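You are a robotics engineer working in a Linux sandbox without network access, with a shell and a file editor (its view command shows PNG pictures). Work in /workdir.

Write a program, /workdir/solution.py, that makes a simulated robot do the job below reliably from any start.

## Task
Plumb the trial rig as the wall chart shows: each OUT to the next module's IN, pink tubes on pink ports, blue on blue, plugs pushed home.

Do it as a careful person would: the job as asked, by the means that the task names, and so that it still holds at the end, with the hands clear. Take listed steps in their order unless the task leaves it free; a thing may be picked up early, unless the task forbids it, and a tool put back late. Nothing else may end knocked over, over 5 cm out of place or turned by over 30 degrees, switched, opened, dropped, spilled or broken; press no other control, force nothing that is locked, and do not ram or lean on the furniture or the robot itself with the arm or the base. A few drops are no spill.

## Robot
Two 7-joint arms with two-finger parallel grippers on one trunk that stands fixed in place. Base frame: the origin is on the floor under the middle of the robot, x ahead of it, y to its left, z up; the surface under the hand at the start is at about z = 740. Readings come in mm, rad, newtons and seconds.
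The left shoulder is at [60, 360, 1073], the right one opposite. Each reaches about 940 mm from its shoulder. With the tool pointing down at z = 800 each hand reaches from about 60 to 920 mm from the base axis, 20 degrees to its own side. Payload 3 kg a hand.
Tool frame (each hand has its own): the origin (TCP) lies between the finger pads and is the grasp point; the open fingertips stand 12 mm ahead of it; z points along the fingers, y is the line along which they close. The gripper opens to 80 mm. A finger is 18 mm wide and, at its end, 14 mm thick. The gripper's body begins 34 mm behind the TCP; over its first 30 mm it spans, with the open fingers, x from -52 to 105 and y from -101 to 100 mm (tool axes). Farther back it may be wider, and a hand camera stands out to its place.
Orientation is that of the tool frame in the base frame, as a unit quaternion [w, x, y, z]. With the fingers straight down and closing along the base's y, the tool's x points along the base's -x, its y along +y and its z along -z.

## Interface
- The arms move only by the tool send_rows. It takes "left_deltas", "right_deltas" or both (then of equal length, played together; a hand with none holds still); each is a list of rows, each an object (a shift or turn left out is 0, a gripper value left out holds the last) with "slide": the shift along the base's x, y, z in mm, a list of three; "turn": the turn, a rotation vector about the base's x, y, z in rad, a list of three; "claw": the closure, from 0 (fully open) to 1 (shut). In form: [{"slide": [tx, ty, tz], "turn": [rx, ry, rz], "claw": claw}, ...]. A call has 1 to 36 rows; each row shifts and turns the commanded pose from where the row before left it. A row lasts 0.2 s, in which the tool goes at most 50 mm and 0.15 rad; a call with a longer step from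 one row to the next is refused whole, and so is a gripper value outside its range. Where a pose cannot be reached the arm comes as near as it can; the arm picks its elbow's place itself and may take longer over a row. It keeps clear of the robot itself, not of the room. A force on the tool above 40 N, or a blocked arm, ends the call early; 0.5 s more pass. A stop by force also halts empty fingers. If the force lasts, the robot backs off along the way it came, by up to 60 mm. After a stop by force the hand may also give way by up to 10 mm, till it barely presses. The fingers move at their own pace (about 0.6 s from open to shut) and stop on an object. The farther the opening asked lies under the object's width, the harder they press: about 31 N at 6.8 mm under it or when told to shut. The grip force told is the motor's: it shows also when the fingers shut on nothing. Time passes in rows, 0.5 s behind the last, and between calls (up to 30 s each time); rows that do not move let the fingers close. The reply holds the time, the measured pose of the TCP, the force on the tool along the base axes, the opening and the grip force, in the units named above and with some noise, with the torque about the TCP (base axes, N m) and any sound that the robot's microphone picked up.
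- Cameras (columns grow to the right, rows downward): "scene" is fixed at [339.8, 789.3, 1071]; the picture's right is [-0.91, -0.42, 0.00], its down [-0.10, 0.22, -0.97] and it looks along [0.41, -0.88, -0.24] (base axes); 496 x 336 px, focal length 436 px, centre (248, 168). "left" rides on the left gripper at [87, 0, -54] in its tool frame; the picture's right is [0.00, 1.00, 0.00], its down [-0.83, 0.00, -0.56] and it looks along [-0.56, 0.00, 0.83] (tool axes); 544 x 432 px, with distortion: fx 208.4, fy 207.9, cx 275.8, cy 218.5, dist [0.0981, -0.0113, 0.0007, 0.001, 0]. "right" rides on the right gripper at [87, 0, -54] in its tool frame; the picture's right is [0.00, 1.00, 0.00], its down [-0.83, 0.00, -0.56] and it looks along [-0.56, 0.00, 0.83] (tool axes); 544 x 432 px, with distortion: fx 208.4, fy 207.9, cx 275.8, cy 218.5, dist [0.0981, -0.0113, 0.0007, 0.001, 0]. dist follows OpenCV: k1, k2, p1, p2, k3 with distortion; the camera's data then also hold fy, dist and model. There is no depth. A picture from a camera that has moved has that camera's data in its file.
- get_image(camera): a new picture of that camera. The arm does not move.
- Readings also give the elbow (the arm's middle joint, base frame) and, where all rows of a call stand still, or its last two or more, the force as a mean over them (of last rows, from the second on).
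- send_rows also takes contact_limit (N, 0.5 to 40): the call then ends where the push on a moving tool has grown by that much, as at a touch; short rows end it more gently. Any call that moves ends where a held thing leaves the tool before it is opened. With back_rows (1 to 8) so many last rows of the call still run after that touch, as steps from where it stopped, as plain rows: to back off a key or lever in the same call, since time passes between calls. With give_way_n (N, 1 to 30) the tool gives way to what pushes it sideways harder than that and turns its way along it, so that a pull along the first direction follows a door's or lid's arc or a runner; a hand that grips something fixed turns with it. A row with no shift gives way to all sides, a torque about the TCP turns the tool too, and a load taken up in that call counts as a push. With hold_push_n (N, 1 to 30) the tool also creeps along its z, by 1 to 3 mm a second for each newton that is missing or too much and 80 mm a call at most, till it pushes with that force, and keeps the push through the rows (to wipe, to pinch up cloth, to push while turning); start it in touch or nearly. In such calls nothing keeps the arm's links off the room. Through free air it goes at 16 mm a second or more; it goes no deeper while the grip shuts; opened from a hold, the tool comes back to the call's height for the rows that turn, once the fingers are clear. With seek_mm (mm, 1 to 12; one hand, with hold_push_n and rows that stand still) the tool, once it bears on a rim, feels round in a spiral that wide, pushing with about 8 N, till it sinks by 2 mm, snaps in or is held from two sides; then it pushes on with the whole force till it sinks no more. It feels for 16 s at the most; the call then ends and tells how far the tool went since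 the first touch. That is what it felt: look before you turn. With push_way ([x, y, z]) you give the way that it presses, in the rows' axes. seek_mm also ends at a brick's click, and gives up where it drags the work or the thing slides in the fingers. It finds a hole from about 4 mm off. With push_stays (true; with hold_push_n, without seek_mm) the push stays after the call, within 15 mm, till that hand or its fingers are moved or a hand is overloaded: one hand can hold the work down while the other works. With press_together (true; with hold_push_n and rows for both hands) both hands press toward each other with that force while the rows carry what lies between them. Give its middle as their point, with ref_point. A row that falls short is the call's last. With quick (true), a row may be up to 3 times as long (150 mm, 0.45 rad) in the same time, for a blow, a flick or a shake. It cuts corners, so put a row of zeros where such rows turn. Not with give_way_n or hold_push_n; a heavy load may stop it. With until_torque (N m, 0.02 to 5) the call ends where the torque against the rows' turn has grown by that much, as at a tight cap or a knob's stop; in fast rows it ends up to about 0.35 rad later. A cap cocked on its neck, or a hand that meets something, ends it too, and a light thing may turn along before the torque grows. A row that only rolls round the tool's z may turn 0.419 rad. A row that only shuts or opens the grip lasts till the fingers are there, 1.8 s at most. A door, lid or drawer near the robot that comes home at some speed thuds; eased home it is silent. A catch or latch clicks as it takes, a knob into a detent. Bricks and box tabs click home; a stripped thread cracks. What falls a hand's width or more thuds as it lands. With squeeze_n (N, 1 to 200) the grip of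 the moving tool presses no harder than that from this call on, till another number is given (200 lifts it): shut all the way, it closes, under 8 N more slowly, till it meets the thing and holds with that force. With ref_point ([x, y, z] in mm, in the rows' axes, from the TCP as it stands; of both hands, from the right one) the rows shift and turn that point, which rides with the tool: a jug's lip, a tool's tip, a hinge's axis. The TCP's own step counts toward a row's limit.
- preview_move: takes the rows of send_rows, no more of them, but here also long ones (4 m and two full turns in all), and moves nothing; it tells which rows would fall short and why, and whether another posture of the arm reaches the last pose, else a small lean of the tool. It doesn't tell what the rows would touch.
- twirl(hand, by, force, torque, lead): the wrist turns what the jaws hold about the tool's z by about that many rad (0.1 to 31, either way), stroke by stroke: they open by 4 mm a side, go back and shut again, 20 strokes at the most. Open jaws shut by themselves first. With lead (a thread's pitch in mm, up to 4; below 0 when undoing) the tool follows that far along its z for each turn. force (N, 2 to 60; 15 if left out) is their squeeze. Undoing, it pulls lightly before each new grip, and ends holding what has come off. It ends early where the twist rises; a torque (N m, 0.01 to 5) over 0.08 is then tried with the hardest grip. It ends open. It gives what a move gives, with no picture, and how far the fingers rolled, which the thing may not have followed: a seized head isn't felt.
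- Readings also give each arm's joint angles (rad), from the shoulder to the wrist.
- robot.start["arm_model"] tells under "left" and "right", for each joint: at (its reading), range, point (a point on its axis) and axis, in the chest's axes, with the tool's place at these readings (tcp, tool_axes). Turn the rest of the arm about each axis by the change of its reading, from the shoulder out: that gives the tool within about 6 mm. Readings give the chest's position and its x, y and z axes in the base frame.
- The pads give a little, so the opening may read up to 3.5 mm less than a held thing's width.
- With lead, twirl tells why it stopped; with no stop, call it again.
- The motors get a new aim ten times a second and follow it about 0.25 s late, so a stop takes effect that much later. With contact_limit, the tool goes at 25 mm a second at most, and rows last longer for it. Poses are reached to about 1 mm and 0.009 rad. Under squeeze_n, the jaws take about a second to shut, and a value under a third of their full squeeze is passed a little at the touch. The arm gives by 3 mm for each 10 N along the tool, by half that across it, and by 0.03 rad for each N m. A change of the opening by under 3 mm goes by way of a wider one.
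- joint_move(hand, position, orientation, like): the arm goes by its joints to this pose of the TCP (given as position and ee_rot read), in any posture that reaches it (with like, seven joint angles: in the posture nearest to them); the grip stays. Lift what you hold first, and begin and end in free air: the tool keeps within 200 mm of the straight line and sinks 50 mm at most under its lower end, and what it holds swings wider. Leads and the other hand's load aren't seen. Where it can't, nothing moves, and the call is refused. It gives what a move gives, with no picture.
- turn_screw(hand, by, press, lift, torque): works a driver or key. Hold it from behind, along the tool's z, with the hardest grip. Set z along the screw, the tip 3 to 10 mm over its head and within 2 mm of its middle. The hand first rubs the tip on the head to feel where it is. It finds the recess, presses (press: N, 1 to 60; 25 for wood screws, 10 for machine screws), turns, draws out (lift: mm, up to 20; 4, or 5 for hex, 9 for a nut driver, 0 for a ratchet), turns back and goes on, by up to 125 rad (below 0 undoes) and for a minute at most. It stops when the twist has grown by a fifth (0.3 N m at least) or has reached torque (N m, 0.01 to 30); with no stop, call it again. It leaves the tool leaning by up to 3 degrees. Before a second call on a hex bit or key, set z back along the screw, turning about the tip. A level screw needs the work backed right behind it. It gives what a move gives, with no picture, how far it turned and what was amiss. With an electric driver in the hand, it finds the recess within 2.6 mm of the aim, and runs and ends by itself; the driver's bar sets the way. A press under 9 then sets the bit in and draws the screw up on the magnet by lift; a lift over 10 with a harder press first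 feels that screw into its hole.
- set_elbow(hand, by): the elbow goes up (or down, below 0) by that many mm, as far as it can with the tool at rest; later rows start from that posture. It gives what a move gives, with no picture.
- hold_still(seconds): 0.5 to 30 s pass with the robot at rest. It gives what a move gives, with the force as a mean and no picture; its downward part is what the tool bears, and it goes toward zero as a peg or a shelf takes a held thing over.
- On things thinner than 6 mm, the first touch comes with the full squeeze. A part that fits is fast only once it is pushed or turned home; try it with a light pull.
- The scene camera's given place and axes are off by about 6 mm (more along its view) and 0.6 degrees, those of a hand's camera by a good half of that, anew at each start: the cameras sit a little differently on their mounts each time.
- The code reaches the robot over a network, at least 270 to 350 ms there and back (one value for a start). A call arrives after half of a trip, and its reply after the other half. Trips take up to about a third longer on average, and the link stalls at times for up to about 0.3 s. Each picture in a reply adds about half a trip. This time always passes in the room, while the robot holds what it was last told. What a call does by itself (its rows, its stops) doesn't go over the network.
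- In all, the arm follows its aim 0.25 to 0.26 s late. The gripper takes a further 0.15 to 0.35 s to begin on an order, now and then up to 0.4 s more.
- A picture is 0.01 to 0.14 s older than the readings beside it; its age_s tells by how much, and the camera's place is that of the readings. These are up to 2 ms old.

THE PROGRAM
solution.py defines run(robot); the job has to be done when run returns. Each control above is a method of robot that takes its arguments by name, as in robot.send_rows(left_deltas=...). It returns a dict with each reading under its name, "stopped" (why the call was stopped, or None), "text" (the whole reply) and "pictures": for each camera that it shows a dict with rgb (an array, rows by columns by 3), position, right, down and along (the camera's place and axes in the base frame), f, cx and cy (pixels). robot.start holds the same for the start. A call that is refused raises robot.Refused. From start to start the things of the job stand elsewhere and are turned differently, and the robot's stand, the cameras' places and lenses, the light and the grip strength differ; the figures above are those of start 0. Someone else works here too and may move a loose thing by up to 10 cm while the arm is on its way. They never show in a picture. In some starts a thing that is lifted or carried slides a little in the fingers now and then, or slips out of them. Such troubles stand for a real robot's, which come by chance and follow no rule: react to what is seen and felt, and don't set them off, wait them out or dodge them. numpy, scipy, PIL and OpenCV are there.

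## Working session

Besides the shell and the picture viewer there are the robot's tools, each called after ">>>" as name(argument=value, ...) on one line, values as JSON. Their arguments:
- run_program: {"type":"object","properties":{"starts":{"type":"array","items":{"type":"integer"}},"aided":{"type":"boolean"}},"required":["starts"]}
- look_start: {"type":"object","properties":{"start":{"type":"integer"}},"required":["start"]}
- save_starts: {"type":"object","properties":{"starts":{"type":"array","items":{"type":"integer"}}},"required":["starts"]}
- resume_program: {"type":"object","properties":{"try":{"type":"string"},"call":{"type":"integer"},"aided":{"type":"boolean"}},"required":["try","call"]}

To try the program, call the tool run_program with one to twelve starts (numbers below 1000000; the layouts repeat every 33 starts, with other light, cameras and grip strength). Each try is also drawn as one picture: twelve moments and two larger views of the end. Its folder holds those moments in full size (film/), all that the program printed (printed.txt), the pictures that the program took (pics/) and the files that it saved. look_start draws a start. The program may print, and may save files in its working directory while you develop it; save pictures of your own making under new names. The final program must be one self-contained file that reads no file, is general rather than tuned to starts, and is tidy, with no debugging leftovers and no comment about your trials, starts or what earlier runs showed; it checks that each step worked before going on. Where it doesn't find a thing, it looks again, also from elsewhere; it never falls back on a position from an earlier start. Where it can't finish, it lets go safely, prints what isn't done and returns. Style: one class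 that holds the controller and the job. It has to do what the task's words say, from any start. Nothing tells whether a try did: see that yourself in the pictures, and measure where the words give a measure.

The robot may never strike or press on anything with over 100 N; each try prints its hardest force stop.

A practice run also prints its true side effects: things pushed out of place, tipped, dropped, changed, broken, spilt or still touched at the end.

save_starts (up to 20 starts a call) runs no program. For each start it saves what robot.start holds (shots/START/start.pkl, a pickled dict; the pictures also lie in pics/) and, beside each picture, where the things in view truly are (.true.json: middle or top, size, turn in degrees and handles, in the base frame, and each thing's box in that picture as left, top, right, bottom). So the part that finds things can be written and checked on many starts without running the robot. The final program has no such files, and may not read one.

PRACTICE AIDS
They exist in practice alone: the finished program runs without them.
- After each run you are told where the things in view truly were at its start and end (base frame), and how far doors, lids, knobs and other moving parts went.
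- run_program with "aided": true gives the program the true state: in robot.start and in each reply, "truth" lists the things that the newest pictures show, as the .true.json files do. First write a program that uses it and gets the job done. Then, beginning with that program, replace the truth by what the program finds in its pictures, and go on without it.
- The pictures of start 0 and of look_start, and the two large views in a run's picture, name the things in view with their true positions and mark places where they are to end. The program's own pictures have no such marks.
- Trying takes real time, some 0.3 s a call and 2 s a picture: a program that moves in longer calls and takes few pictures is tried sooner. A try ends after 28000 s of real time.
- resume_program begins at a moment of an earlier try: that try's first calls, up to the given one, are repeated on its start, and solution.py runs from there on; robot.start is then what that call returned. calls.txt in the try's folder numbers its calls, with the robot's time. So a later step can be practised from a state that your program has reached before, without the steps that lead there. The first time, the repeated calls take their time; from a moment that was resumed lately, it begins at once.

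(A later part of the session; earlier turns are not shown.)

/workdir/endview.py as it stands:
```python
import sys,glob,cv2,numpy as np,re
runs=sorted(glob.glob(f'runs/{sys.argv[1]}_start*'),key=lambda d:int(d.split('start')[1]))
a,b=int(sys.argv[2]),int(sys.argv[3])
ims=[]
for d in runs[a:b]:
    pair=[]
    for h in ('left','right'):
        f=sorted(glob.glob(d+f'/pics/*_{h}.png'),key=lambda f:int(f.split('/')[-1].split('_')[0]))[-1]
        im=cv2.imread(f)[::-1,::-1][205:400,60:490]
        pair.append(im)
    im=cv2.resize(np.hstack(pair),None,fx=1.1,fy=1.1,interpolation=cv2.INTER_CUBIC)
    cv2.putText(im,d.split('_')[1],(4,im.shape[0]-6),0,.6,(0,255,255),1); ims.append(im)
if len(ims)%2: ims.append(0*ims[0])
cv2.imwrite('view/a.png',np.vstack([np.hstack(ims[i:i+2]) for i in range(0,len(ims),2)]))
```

View /workdir/view/a.png

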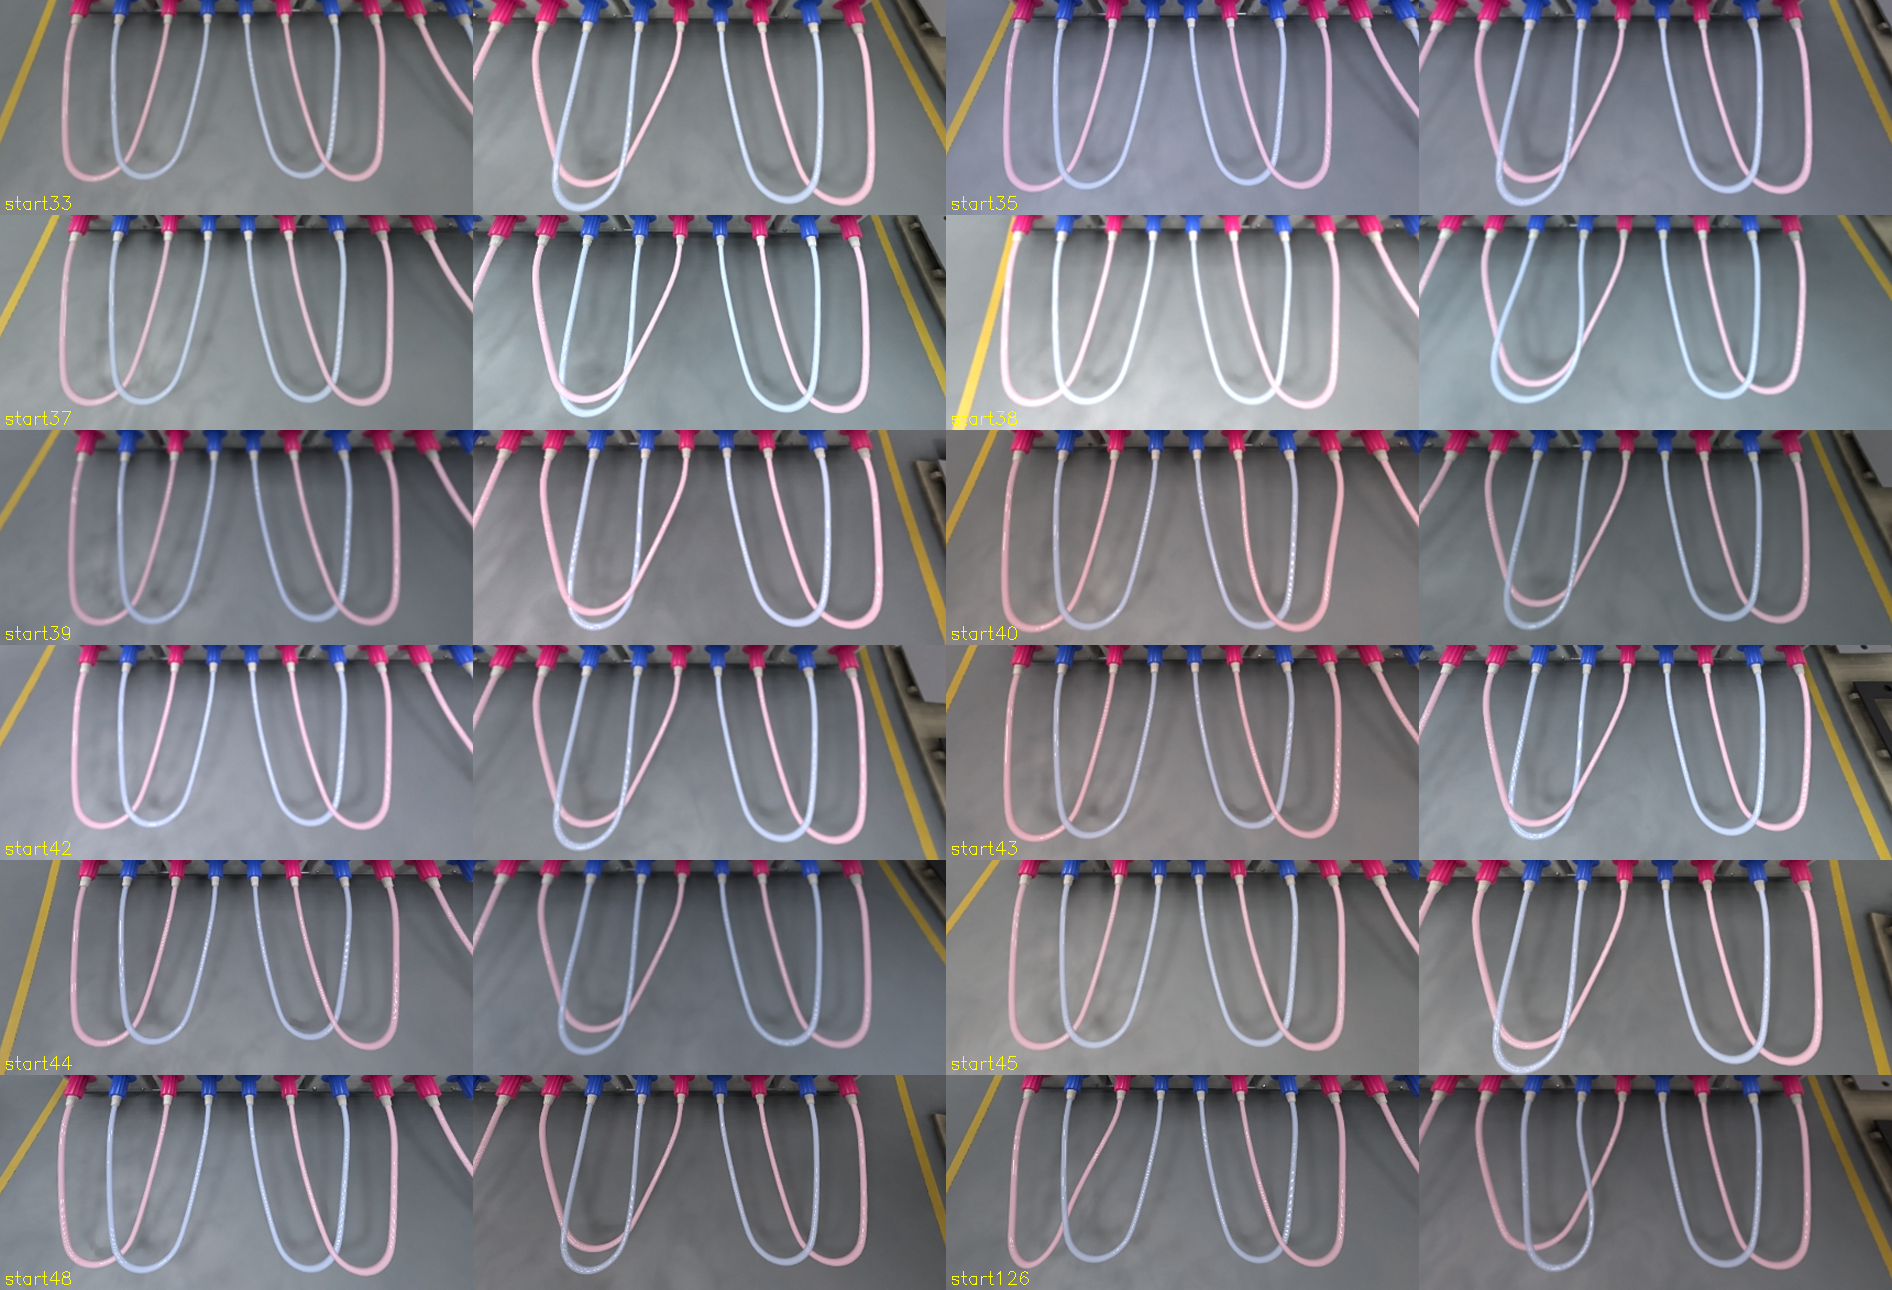

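>>> run_program(starts=[34,36,41,46,47,49,50,51,52,53,54,88])

```text
start 34: the program ran to its end; ended at 1088 s after 511 calls; force stops 0; side effects: none; picture: runs/025_start34/film.png
truly, at the start (base frame, mm): pink jumper tube middle [762.0, 346.0, 743.0]; pink luer plug middle [843.0, 338.0, 746.0], turned -109.0 degrees; pink luer plug middle [830.0, 301.0, 746.0], turned -109.0 degrees; blue jumper tube middle [576.0, 114.0, 744.0]; blue luer plug middle [652.0, 142.0, 746.0], turned -84.0 degrees; blue luer plug middle [657.0, 105.0, 747.0], turned -82.0 degrees; pink jumper tube middle [656.0, 157.0, 745.0]; pink luer plug middle [737.0, 152.0, 746.0], turned -111.0 degrees; pink luer plug middle [724.0, 115.0, 746.0], turned -111.0 degrees; blue jumper tube middle [654.0, 71.0, 743.0]; blue luer plug middle [735.0, 58.0, 746.0], turned -113.0 degrees; blue luer plug middle [720.0, 22.0, 746.0], turned -113.0 degrees; pink jumper tube middle [651.0, -45.0, 743.0]; pink luer plug middle [732.0, -33.0, 746.0], turned -95.0 degrees; pink luer plug middle [729.0, -72.0, 746.0], turned -95.0 degrees; blue jumper tube middle [644.0, -129.0, 743.0]
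truly, at the end (base frame, mm): pink jumper tube middle [702.0, -276.0, 773.0]; pink luer plug middle [778.0, -235.0, 785.0], turned -88.0 degrees; blue jumper tube middle [695.0, 56.0, 772.0]; blue luer plug middle [771.0, 96.0, 785.0], turned -88.0 degrees; blue luer plug middle [773.0, 18.0, 785.0], turned -89.0 degrees; pink jumper tube middle [693.0, 201.0, 771.0]; pink luer plug middle [768.0, 244.0, 785.0], turned -89.0 degrees; pink luer plug middle [769.0, 166.0, 785.0], turned -89.0 degrees; blue jumper tube middle [692.0, 169.0, 774.0]; blue luer plug middle [769.0, 209.0, 785.0], turned -89.0 degrees; blue luer plug middle [770.0, 131.0, 785.0], turned -89.0 degrees; pink jumper tube middle [695.0, 22.0, 774.0]; pink luer plug middle [772.0, 61.0, 785.0], turned -89.0 degrees; pink luer plug middle [773.0, -17.0, 785.0], turned -89.0 degrees; blue jumper tube middle [701.0, -241.0, 775.0]; blue luer plug middle [777.0, -200.0, 785.0], turned -89.0 degrees
Ports 5 and 7: the jumper slipped in the fingers.
All plugs are home.

start 36: the program ran to its end; ended at 908 s after 430 calls; force stops 1, the hardest at 40 N; side effects: none; picture: runs/025_start36/film.png
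truly, at the start (base frame, mm): pink jumper tube middle [516.0, 203.0, 743.0]; pink luer plug middle [597.0, 213.0, 746.0], turned -97.0 degrees; pink luer plug middle [592.0, 174.0, 746.0], turned -97.0 degrees; blue jumper tube middle [596.0, 92.0, 743.0]; blue luer plug middle [657.0, 147.0, 746.0], turned -62.0 degrees; blue luer plug middle [675.0, 112.0, 746.0], turned -62.0 degrees; pink jumper tube middle [541.0, 23.0, 743.0]; pink luer plug middle [613.0, 62.0, 746.0], turned -75.0 degrees; pink luer plug middle [623.0, 24.0, 746.0], turned -75.0 degrees; blue jumper tube middle [599.0, -26.0, 743.0]; blue luer plug middle [678.0, -6.0, 746.0], turned -90.0 degrees; blue luer plug middle [678.0, -46.0, 746.0], turned -90.0 degrees; pink jumper tube middle [575.0, -117.0, 743.0]; pink luer plug middle [652.0, -90.0, 746.0], turned -85.0 degrees; pink luer plug middle [656.0, -129.0, 746.0], turned -85.0 degrees; blue jumper tube middle [591.0, -196.0, 743.0]
truly, at the end (base frame, mm): pink jumper tube middle [687.0, -10.0, 774.0]; pink luer plug middle [753.0, 45.0, 785.0], turned -77.0 degrees; pink luer plug middle [771.0, -31.0, 785.0], turned -77.0 degrees; blue jumper tube middle [679.0, 25.0, 773.0]; blue luer plug middle [746.0, 79.0, 785.0], turned -77.0 degrees; blue luer plug middle [763.0, 3.0, 785.0], turned -78.0 degrees; pink jumper tube middle [646.0, 169.0, 773.0]; pink luer plug middle [713.0, 223.0, 785.0], turned -77.0 degrees; pink luer plug middle [730.0, 147.0, 785.0], turned -77.0 degrees; blue jumper tube middle [654.0, 134.0, 774.0]; blue luer plug middle [720.0, 189.0, 785.0], turned -77.0 degrees; blue luer plug middle [738.0, 113.0, 785.0], turned -77.0 degrees; pink jumper tube middle [753.0, -300.0, 773.0]; pink luer plug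 middle [819.0, -244.0, 785.0], turned -77.0 degrees; pink luer plug middle [836.0, -320.0, 785.0], turned -77.0 degrees; blue jumper tube middle [715.0, -137.0, 771.0]
All plugs are home.

start 41: the program ran to its end; ended at 901 s after 431 calls; force stops 0; side effects: none; picture: runs/025_start41/film.png
truly, at the start (base frame, mm): pink jumper tube middle [635.0, 294.0, 743.0]; pink luer plug middle [704.0, 338.0, 746.0], turned -71.0 degrees; pink luer plug middle [716.0, 302.0, 746.0], turned -71.0 degrees; blue jumper tube middle [529.0, 206.0, 745.0]; blue luer plug middle [607.0, 231.0, 746.0], turned -87.0 degrees; blue luer plug middle [610.0, 192.0, 747.0], turned -86.0 degrees; pink jumper tube middle [591.0, 189.0, 743.0]; pink luer plug middle [672.0, 191.0, 746.0], turned -102.0 degrees; pink luer plug middle [664.0, 153.0, 746.0], turned -102.0 degrees; blue jumper tube middle [606.0, 53.0, 743.0]; blue luer plug middle [675.0, 96.0, 746.0], turned -71.0 degrees; blue luer plug middle [688.0, 59.0, 746.0], turned -71.0 degrees; pink jumper tube middle [566.0, -2.0, 743.0]; pink luer plug middle [646.0, 22.0, 746.0], turned -84.0 degrees; pink luer plug middle [643.0, -21.0, 746.0], turned -88.0 degrees; blue jumper tube middle [625.0, -50.0, 743.0]
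truly, at the end (base frame, mm): pink jumper tube middle [669.0, -172.0, 773.0]; pink luer plug middle [747.0, -134.0, 785.0], turned -91.0 degrees; pink luer plug middle [745.0, -212.0, 785.0], turned -92.0 degrees; blue jumper tube middle [670.0, -136.0, 774.0]; blue luer plug middle [748.0, -99.0, 785.0], turned -91.0 degrees; blue luer plug middle [746.0, -177.0, 785.0], turned -92.0 degrees; pink jumper tube middle [682.0, 308.0, 773.0]; pink luer plug middle [761.0, 345.0, 785.0], turned -91.0 degrees; pink luer plug middle [758.0, 267.0, 785.0], turned -92.0 degrees; blue jumper tube middle [678.0, 161.0, 773.0]; blue luer plug middle [756.0, 197.0, 785.0], turned -91.0 degrees; blue luer plug middle [754.0, 119.0, 785.0], turned -92.0 degrees; pink jumper tube middle [677.0, 125.0, 774.0]; pink luer plug middle [755.0, 162.0, 785.0], turned -91.0 degrees; pink luer plug middle [753.0, 84.0, 785.0], turned -92.0 degrees; blue jumper tube middle [672.0, -5.0, 775.0]
All plugs are home.

start 46: the program ran to its end; ended at 1079 s after 511 calls; force stops 0; side effects: none; picture: runs/025_start46/film.png
truly, at the start (base frame, mm): pink jumper tube middle [502.0, 197.0, 743.0]; pink luer plug middle [580.0, 222.0, 746.0], turned -86.0 degrees; pink luer plug middle [583.0, 183.0, 746.0], turned -86.0 degrees; blue jumper tube middle [544.0, 118.0, 743.0]; blue luer plug middle [624.0, 132.0, 746.0], turned -94.0 degrees; blue luer plug middle [622.0, 93.0, 746.0], turned -94.0 degrees; pink jumper tube middle [597.0, 51.0, 743.0]; pink luer plug middle [676.0, 74.0, 746.0], turned -87.0 degrees; pink luer plug middle [678.0, 35.0, 746.0], turned -87.0 degrees; blue jumper tube middle [565.0, -40.0, 745.0]; blue luer plug middle [636.0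, -1.0, 746.0], turned -75.0 degrees; blue luer plug middle [646.0, -31.0, 746.0], turned -70.0 degrees; pink jumper tube middle [579.0, -83.0, 744.0]; pink luer plug middle [658.0, -52.0, 746.0], turned -81.0 degrees; pink luer plug middle [658.0, -97.0, 746.0], turned -85.0 degrees; blue jumper tube middle [580.0, -135.0, 745.0]
truly, at the end (base frame, mm): pink jumper tube middle [748.0, 213.0, 773.0]; pink luer plug middle [831.0, 234.0, 785.0], turned -102.0 degrees; pink luer plug middle [814.0, 158.0, 785.0], turned -103.0 degrees; blue jumper tube middle [740.0, 179.0, 773.0]; blue luer plug middle [824.0, 199.0, 785.0], turned -102.0 degrees; blue luer plug middle [807.0, 124.0, 785.0], turned -103.0 degrees; pink jumper tube middle [683.0, -94.0, 773.0]; pink luer plug middle [768.0, -55.0, 785.0], turned -102.0 degrees; pink luer plug middle [743.0, -166.0, 785.0], turned -103.0 degrees; blue jumper tube middle [716.0, 69.0, 773.0]; blue luer plug middle [799.0, 89.0, 785.0], turned -102.0 degrees; blue luer plug middle [783.0, 13.0, 785.0], turned -103.0 degrees; pink jumper tube middle [708.0, 34.0, 774.0]; pink luer plug middle [792.0, 55.0, 785.0], turned -102.0 degrees; pink luer plug middle [775.0, -21.0, 785.0], turned -103.0 degrees; blue jumper tube middle [679.0, -93.0, 774.0]
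Ports 10 and 11: the jumper slipped in the fingers.
All plugs are home.

start 47: the program ran to its end; ended at 1085 s after 511 calls; force stops 1, the hardest at 40 N; side effects: none; picture: runs/025_start47/film.png
truly, at the start (base frame, mm): pink jumper tube middle [614.0, 239.0, 743.0]; pink luer plug middle [682.0, 284.0, 746.0], turned -70.0 degrees; pink luer plug middle [695.0, 248.0, 746.0], turned -70.0 degrees; blue jumper tube middle [609.0, 173.0, 743.0]; blue luer plug middle [684.0, 206.0, 746.0], turned -80.0 degrees; blue luer plug middle [690.0, 168.0, 746.0], turned -80.0 degrees; pink jumper tube middle [638.0, 22.0, 743.0]; pink luer plug middle [703.0, 71.0, 746.0], turned -67.0 degrees; pink luer plug middle [719.0, 35.0, 746.0], turned -67.0 degrees; blue jumper tube middle [560.0, -46.0, 743.0]; blue luer plug middle [626.0, 2.0, 746.0], turned -67.0 degrees; blue luer plug middle [641.0, -33.0, 746.0], turned -67.0 degrees; pink jumper tube middle [644.0, -16.0, 749.0]; pink luer plug middle [725.0, -5.0, 746.0], turned -103.0 degrees; pink luer plug middle [716.0, -43.0, 746.0], turned -103.0 degrees; blue jumper tube middle [619.0, -143.0, 743.0]
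truly, at the end (base frame, mm): pink jumper tube middle [713.0, -164.0, 776.0]; pink luer plug middle [782.0, -102.0, 785.0], turned -84.0 degrees; blue jumper tube middle [710.0, -163.0, 771.0]; blue luer plug middle [786.0, -136.0, 785.0], turned -85.0 degrees; blue luer plug middle [790.0, -179.0, 785.0], turned -85.0 degrees; pink jumper tube middle [698.0, -34.0, 774.0]; pink luer plug middle [772.0, 11.0, 785.0], turned -84.0 degrees; pink luer plug middle [779.0, -67.0, 785.0], turned -85.0 degrees; blue jumper tube middle [684.0, 113.0, 776.0]; blue luer plug middle [758.0, 158.0, 785.0], turned -84.0 degrees; blue luer plug middle [765.0, 81.0, 785.0], turned -85.0 degrees; pink jumper tube middle [683.0, 141.0, 775.0]; pink luer plug middle [754.0, 193.0, 785.0], turned -84.0 degrees; pink luer plug middle [762.0, 116.0, 785.0], turned -85.0 degrees; blue jumper tube middle [695.0, 0.0, 773.0]; blue luer plug middle [769.0, 46.0, 785.0], turned -84.0 degrees
All plugs are home.

start 49: the program ran to its end; ended at 953 s after 451 calls; force stops 0; side effects: none; picture: runs/025_start49/film.png
truly, at the start (base frame, mm): pink jumper tube middle [590.0, 204.0, 743.0]; pink luer plug middle [670.0, 223.0, 746.0], turned -91.0 degrees; pink luer plug middle [669.0, 184.0, 746.0], turned -90.0 degrees; blue jumper tube middle [567.0, 139.0, 743.0]; blue luer plug middle [648.0, 150.0, 746.0], turned -96.0 degrees; blue luer plug middle [644.0, 111.0, 746.0], turned -96.0 degrees; pink jumper tube middle [569.0, 80.0, 743.0]; pink luer plug middle [650.0, 76.0, 746.0], turned -107.0 degrees; pink luer plug middle [639.0, 38.0, 746.0], turned -107.0 degrees; blue jumper tube middle [585.0, -49.0, 743.0]; blue luer plug middle [654.0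, -5.0, 746.0], turned -72.0 degrees; blue luer plug middle [666.0, -43.0, 746.0], turned -72.0 degrees; pink jumper tube middle [585.0, -114.0, 743.0]; pink luer plug middle [663.0, -89.0, 746.0], turned -86.0 degrees; pink luer plug middle [666.0, -128.0, 746.0], turned -86.0 degrees; blue jumper tube middle [582.0, -187.0, 743.0]
truly, at the end (base frame, mm): pink jumper tube middle [667.0, -136.0, 774.0]; pink luer plug middle [737.0, -75.0, 785.0], turned -86.0 degrees; pink luer plug middle [745.0, -187.0, 785.0], turned -86.0 degrees; blue jumper tube middle [654.0, 29.0, 770.0]; blue luer plug middle [727.0, 73.0, 785.0], turned -86.0 degrees; blue luer plug middle [733.0, -5.0, 785.0], turned -86.0 degrees; pink jumper tube middle [642.0, 177.0, 773.0]; pink luer plug middle [717.0, 220.0, 785.0], turned -86.0 degrees; pink luer plug middle [722.0, 143.0, 785.0], turned -86.0 degrees; blue jumper tube middle [645.0, 142.0, 774.0]; blue luer plug middle [719.0, 186.0, 785.0], turned -86.0 degrees; blue luer plug middle [725.0, 108.0, 785.0], turned -86.0 degrees; pink jumper tube middle [655.0, -5.0, 774.0]; pink luer plug middle [730.0, 38.0, 785.0], turned -86.0 degrees; pink luer plug middle [735.0, -40.0, 785.0], turned -86.0 degrees; blue jumper tube middle [664.0, -134.0, 770.0]
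All plugs are home.

start 50: the program ran to its end; ended at 1024 s after 470 calls; force stops 0; side effects: none; picture: runs/025_start50/film.png
truly, at the start (base frame, mm): pink jumper tube middle [545.0, 377.0, 743.0]; pink luer plug middle [626.0, 386.0, 746.0], turned -97.0 degrees; pink luer plug middle [621.0, 347.0, 746.0], turned -97.0 degrees; blue jumper tube middle [615.0, 308.0, 743.0]; blue luer plug middle [695.0, 324.0, 746.0], turned -92.0 degrees; blue luer plug middle [694.0, 285.0, 746.0], turned -92.0 degrees; pink jumper tube middle [601.0, 197.0, 743.0]; pink luer plug middle [668.0, 245.0, 746.0], turned -70.0 degrees; pink luer plug middle [683.0, 201.0, 746.0], turned -73.0 degrees; blue jumper tube middle [626.0, 174.0, 744.0]; blue luer plug middle [700.0, 142.0, 746.0], turned -128.0 degrees; blue luer plug middle [680.0, 113.0, 746.0], turned -125.0 degrees; pink jumper tube middle [562.0, 85.0, 743.0]; pink luer plug middle [641.0, 64.0, 746.0], turned -119.0 degrees; pink luer plug middle [622.0, 30.0, 746.0], turned -119.0 degrees; blue jumper tube middle [611.0, -27.0, 743.0]
truly, at the end (base frame, mm): pink jumper tube middle [659.0, 354.0, 773.0]; pink luer plug middle [732.0, 399.0, 785.0], turned -85.0 degrees; pink luer plug middle [739.0, 322.0, 785.0], turned -85.0 degrees; blue jumper tube middle [672.0, 207.0, 772.0]; blue luer plug middle [745.0, 252.0, 785.0], turned -84.0 degrees; blue luer plug middle [752.0, 174.0, 785.0], turned -85.0 degrees; pink jumper tube middle [701.0, -124.0, 773.0]; pink luer plug middle [775.0, -78.0, 785.0], turned -85.0 degrees; pink luer plug middle [781.0, -155.0, 785.0], turned -85.0 degrees; blue jumper tube middle [662.0, 319.0, 774.0]; blue luer plug middle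 [735.0, 364.0, 785.0], turned -85.0 degrees; blue luer plug middle [742.0, 287.0, 785.0], turned -85.0 degrees; pink jumper tube middle [675.0, 172.0, 774.0]; pink luer plug middle [748.0, 217.0, 785.0], turned -85.0 degrees; pink luer plug middle [755.0, 140.0, 785.0], turned -85.0 degrees; blue jumper tube middle [685.0, 42.0, 776.0]
All plugs are home.

start 51: the program ran to its end; ended at 888 s after 431 calls; force stops 0; side effects: none; picture: runs/025_start51/film.png
truly, at the start (base frame, mm): pink jumper tube middle [595.0, 227.0, 743.0]; pink luer plug middle [666.0, 267.0, 746.0], turned -75.0 degrees; pink luer plug middle [677.0, 229.0, 746.0], turned -75.0 degrees; blue jumper tube middle [534.0, 118.0, 744.0]; blue luer plug middle [606.0, 152.0, 746.0], turned -78.0 degrees; blue luer plug middle [611.0, 136.0, 746.0], turned -64.0 degrees; pink jumper tube middle [550.0, 68.0, 745.0]; pink luer plug middle [631.0, 73.0, 750.0], turned -101.0 degrees; pink luer plug middle [625.0, 33.0, 746.0], turned -101.0 degrees; blue jumper tube middle [598.0, -25.0, 743.0]; blue luer plug middle [677.0, -8.0, 746.0], turned -91.0 degrees; blue luer plug middle [676.0, -47.0, 746.0], turned -91.0 degrees; pink jumper tube middle [599.0, -107.0, 743.0]; pink luer plug middle [677.0, -85.0, 746.0], turned -88.0 degrees; pink luer plug middle [678.0, -124.0, 746.0], turned -88.0 degrees; blue jumper tube middle [570.0, -175.0, 743.0]
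truly, at the end (base frame, mm): pink jumper tube middle [674.0, -38.0, 774.0]; pink luer plug middle [744.0, 13.0, 785.0], turned -80.0 degrees; pink luer plug middle [757.0, -64.0, 785.0], turned -81.0 degrees; blue jumper tube middle [718.0, -297.0, 774.0]; blue luer plug middle [787.0, -245.0, 785.0], turned -80.0 degrees; blue luer plug middle [800.0, -321.0, 785.0], turned -81.0 degrees; pink jumper tube middle [698.0, -166.0, 776.0]; pink luer plug middle [763.0, -99.0, 785.0], turned -80.0 degrees; pink luer plug middle [782.0, -210.0, 785.0], turned -80.0 degrees; blue jumper tube middle [649.0, 108.0, 774.0]; blue luer plug middle [719.0, 159.0, 785.0], turned -80.0 degrees; blue luer plug middle [732.0, 82.0, 785.0], turned -80.0 degrees; pink jumper tube middle [643.0, 143.0, 773.0]; pink luer plug middle [713.0, 193.0, 785.0], turned -80.0 degrees; pink luer plug middle [726.0, 116.0, 785.0], turned -81.0 degrees; blue jumper tube middle [668.0, -4.0, 773.0]
All plugs are home.

start 52: the program ran to its end; ended at 940 s after 451 calls; force stops 1, the hardest at 40 N; side effects: none; picture: runs/025_start52/film.png
truly, at the start (base frame, mm): pink jumper tube middle [569.0, 197.0, 743.0]; pink luer plug middle [643.0, 232.0, 746.0], turned -78.0 degrees; pink luer plug middle [651.0, 194.0, 746.0], turned -78.0 degrees; blue jumper tube middle [574.0, 138.0, 743.0]; blue luer plug middle [656.0, 145.0, 746.0], turned -99.0 degrees; blue luer plug middle [649.0, 106.0, 746.0], turned -99.0 degrees; pink jumper tube middle [583.0, 57.0, 743.0]; pink luer plug middle [663.0, 72.0, 746.0], turned -93.0 degrees; pink luer plug middle [661.0, 33.0, 746.0], turned -93.0 degrees; blue jumper tube middle [560.0, -21.0, 743.0]; blue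 luer plug middle [642.0, -15.0, 746.0], turned -100.0 degrees; blue luer plug middle [635.0, -54.0, 746.0], turned -100.0 degrees; pink jumper tube middle [584.0, -122.0, 743.0]; pink luer plug middle [659.0, -92.0, 746.0], turned -80.0 degrees; pink luer plug middle [666.0, -131.0, 746.0], turned -80.0 degrees; blue jumper tube middle [535.0, -193.0, 743.0]
truly, at the end (base frame, mm): pink jumper tube middle [672.0, -147.0, 775.0]; pink luer plug middle [754.0, -101.0, 785.0], turned -97.0 degrees; pink luer plug middle [740.0, -213.0, 785.0], turned -97.0 degrees; blue jumper tube middle [690.0, 18.0, 774.0]; blue luer plug middle [772.0, 46.0, 785.0], turned -97.0 degrees; blue luer plug middle [762.0, -31.0, 785.0], turned -98.0 degrees; pink jumper tube middle [710.0, 164.0, 770.0]; pink luer plug middle [790.0, 193.0, 785.0], turned -97.0 degrees; pink luer plug middle [781.0, 116.0, 785.0], turned -97.0 degrees; blue jumper tube middle [705.0, 130.0, 773.0]; blue luer plug middle [786.0, 158.0, 785.0], turned -97.0 degrees; blue luer plug middle [776.0, 81.0, 785.0], turned -98.0 degrees; pink jumper tube middle [686.0, -14.0, 775.0]; pink luer plug middle [768.0, 11.0, 785.0], turned -97.0 degrees; pink luer plug middle [758.0, -66.0, 785.0], turned -97.0 degrees; blue jumper tube middle [669.0, -146.0, 771.0]
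All plugs are home.

start 53: the program ran to its end; ended at 947 s after 450 calls; force stops 0; side effects: none; picture: runs/025_start53/film.png
truly, at the start (base frame, mm): pink jumper tube middle [605.0, 155.0, 743.0]; pink luer plug middle [659.0, 216.0, 746.0], turned -55.0 degrees; pink luer plug middle [681.0, 184.0, 746.0], turned -55.0 degrees; blue jumper tube middle [635.0, 101.0, 743.0]; blue luer plug middle [712.0, 130.0, 746.0], turned -83.0 degrees; blue luer plug middle [717.0, 91.0, 746.0], turned -83.0 degrees; pink jumper tube middle [605.0, 5.0, 743.0]; pink luer plug middle [680.0, 37.0, 746.0], turned -81.0 degrees; pink luer plug middle [686.0, -2.0, 746.0], turned -81.0 degrees; blue jumper tube middle [603.0, -63.0, 743.0]; blue luer plug middle [683.0, -47.0, 746.0], turned -93.0 degrees; blue luer plug middle [681.0, -86.0, 746.0], turned -93.0 degrees; pink jumper tube middle [606.0, -134.0, 743.0]; pink luer plug middle [687.0, -140.0, 746.0], turned -108.0 degrees; pink luer plug middle [675.0, -177.0, 746.0], turned -108.0 degrees; blue jumper tube middle [605.0, -215.0, 743.0]
truly, at the end (base frame, mm): pink jumper tube middle [676.0, -352.0, 774.0]; pink luer plug middle [751.0, -393.0, 785.0], turned -93.0 degrees; blue jumper tube middle [696.0, 93.0, 774.0]; blue luer plug middle [775.0, 128.0, 785.0], turned -92.0 degrees; blue luer plug middle [771.0, 50.0, 785.0], turned -93.0 degrees; pink jumper tube middle [698.0, 129.0, 773.0]; pink luer plug middle [776.0, 163.0, 785.0], turned -92.0 degrees; pink luer plug middle [773.0, 85.0, 785.0], turned -93.0 degrees; blue jumper tube middle [691.0, -19.0, 773.0]; blue luer plug middle [770.0, 15.0, 785.0], turned -92.0 degrees; blue luer plug middle [766.0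, -63.0, 785.0], turned -93.0 degrees; pink jumper tube middle [689.0, -54.0, 774.0]; pink luer plug middle [768.0, -20.0, 785.0], turned -92.0 degrees; pink luer plug middle [764.0, -97.0, 785.0], turned -93.0 degrees; blue jumper tube middle [682.0, -185.0, 775.0]; blue luer plug middle [761.0, -168.0, 785.0], turned -93.0 degrees
All plugs are home.

start 54: the program ran to its end; ended at 1284 s after 585 calls; force stops 0; side effects: none; picture: runs/025_start54/film.png
truly, at the start (base frame, mm): pink jumper tube middle [622.0, 296.0, 743.0]; pink luer plug middle [702.0, 272.0, 746.0], turned -129.0 degrees; pink luer plug middle [678.0, 241.0, 746.0], turned -129.0 degrees; blue jumper tube middle [606.0, 128.0, 745.0]; blue luer plug middle [681.0, 163.0, 746.0], turned -79.0 degrees; blue luer plug middle [687.0, 125.0, 748.0], turned -79.0 degrees; pink jumper tube middle [593.0, 80.0, 744.0]; pink luer plug middle [674.0, 81.0, 746.0], turned -103.0 degrees; pink luer plug middle [667.0, 45.0, 746.0], turned -101.0 degrees; blue jumper tube middle [586.0, -18.0, 743.0]; blue luer plug middle [665.0, 1.0, 746.0], turned -90.0 degrees; blue luer plug middle [665.0, -38.0, 746.0], turned -90.0 degrees; pink jumper tube middle [582.0, -75.0, 743.0]; pink luer plug middle [663.0, -82.0, 746.0], turned -109.0 degrees; pink luer plug middle [651.0, -119.0, 746.0], turned -109.0 degrees; blue jumper tube middle [556.0, -135.0, 743.0]
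truly, at the end (base frame, mm): pink jumper tube middle [716.0, -341.0, 774.0]; pink luer plug middle [786.0, -285.0, 785.0], turned -83.0 degrees; pink luer plug middle [795.0, -362.0, 785.0], turned -83.0 degrees; blue jumper tube middle [676.0, -3.0, 773.0]; blue luer plug middle [748.0, 44.0, 785.0], turned -82.0 degrees; blue luer plug middle [757.0, -33.0, 785.0], turned -84.0 degrees; pink jumper tube middle [658.0, 145.0, 773.0]; pink luer plug middle [731.0, 191.0, 785.0], turned -83.0 degrees; pink luer plug middle [740.0, 114.0, 785.0], turned -84.0 degrees; blue jumper tube middle [662.0, 109.0, 773.0]; blue luer plug middle [735.0, 156.0, 785.0], turned -83.0 degrees; blue luer plug middle [744.0, 79.0, 785.0], turned -84.0 degrees; pink jumper tube middle [679.0, -37.0, 774.0]; pink luer plug middle [752.0, 9.0, 785.0], turned -83.0 degrees; pink luer plug middle [761.0, -68.0, 785.0], turned -84.0 degrees; blue jumper tube middle [710.0, -298.0, 775.0]
Ports 6 and 8: the jumper's other plug lies badly.
Ports 6 and 8: the jumper's other plug lies badly.
Ports 16 and 14: the jumper's other plug lies badly.
Ports 16 and 14: the jumper's other plug lies badly.
All plugs are home.

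start 88: the program ran to its end; ended at 996 s after 471 calls; force stops 2, the hardest at 40 N; side effects: none; picture: runs/025_start88/film.png
truly, at the start (base frame, mm): pink jumper tube middle [669.0, 346.0, 743.0]; pink luer plug middle [751.0, 332.0, 746.0], turned -117.0 degrees; pink luer plug middle [733.0, 297.0, 746.0], turned -117.0 degrees; blue jumper tube middle [541.0, 193.0, 743.0]; blue luer plug middle [620.0, 214.0, 746.0], turned -88.0 degrees; blue luer plug middle [621.0, 175.0, 746.0], turned -88.0 degrees; pink jumper tube middle [603.0, 108.0, 743.0]; pink luer plug middle [680.0, 134.0, 746.0], turned -85.0 degrees; pink luer plug middle [683.0, 95.0, 746.0], turned -85.0 degrees; blue jumper tube middle [597.0, 27.0, 743.0]; blue luer plug middle [672.0, 58.0, 746.0], turned -81.0 degrees; blue luer plug middle [678.0, 20.0, 746.0], turned -81.0 degrees; pink jumper tube middle [550.0, -46.0, 743.0]; pink luer plug middle [627.0, -17.0, 746.0], turned -83.0 degrees; pink luer plug middle [631.0, -55.0, 746.0], turned -83.0 degrees; blue jumper tube middle [570.0, -129.0, 743.0]
truly, at the end (base frame, mm): pink jumper tube middle [679.0, -140.0, 775.0]; pink luer plug middle [747.0, -74.0, 785.0], turned -84.0 degrees; pink luer plug middle [759.0, -187.0, 785.0], turned -84.0 degrees; blue jumper tube middle [676.0, -137.0, 771.0]; blue luer plug middle [751.0, -109.0, 785.0], turned -84.0 degrees; blue luer plug middle [756.0, -152.0, 785.0], turned -84.0 degrees; pink jumper tube middle [643.0, 173.0, 773.0]; pink luer plug middle [715.0, 220.0, 785.0], turned -83.0 degrees; pink luer plug middle [724.0, 142.0, 785.0], turned -84.0 degrees; blue jumper tube middle [647.0, 138.0, 773.0]; blue luer plug middle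 [719.0, 185.0, 785.0], turned -83.0 degrees; blue luer plug middle [728.0, 108.0, 785.0], turned -84.0 degrees; pink jumper tube middle [662.0, -8.0, 774.0]; pink luer plug middle [735.0, 38.0, 785.0], turned -84.0 degrees; pink luer plug middle [744.0, -39.0, 785.0], turned -84.0 degrees; blue jumper tube middle [659.0, 27.0, 773.0]
All plugs are home.
```

```bash
cd /workdir; python3 endview.py 025 0 12
```

```text
(no output)
```

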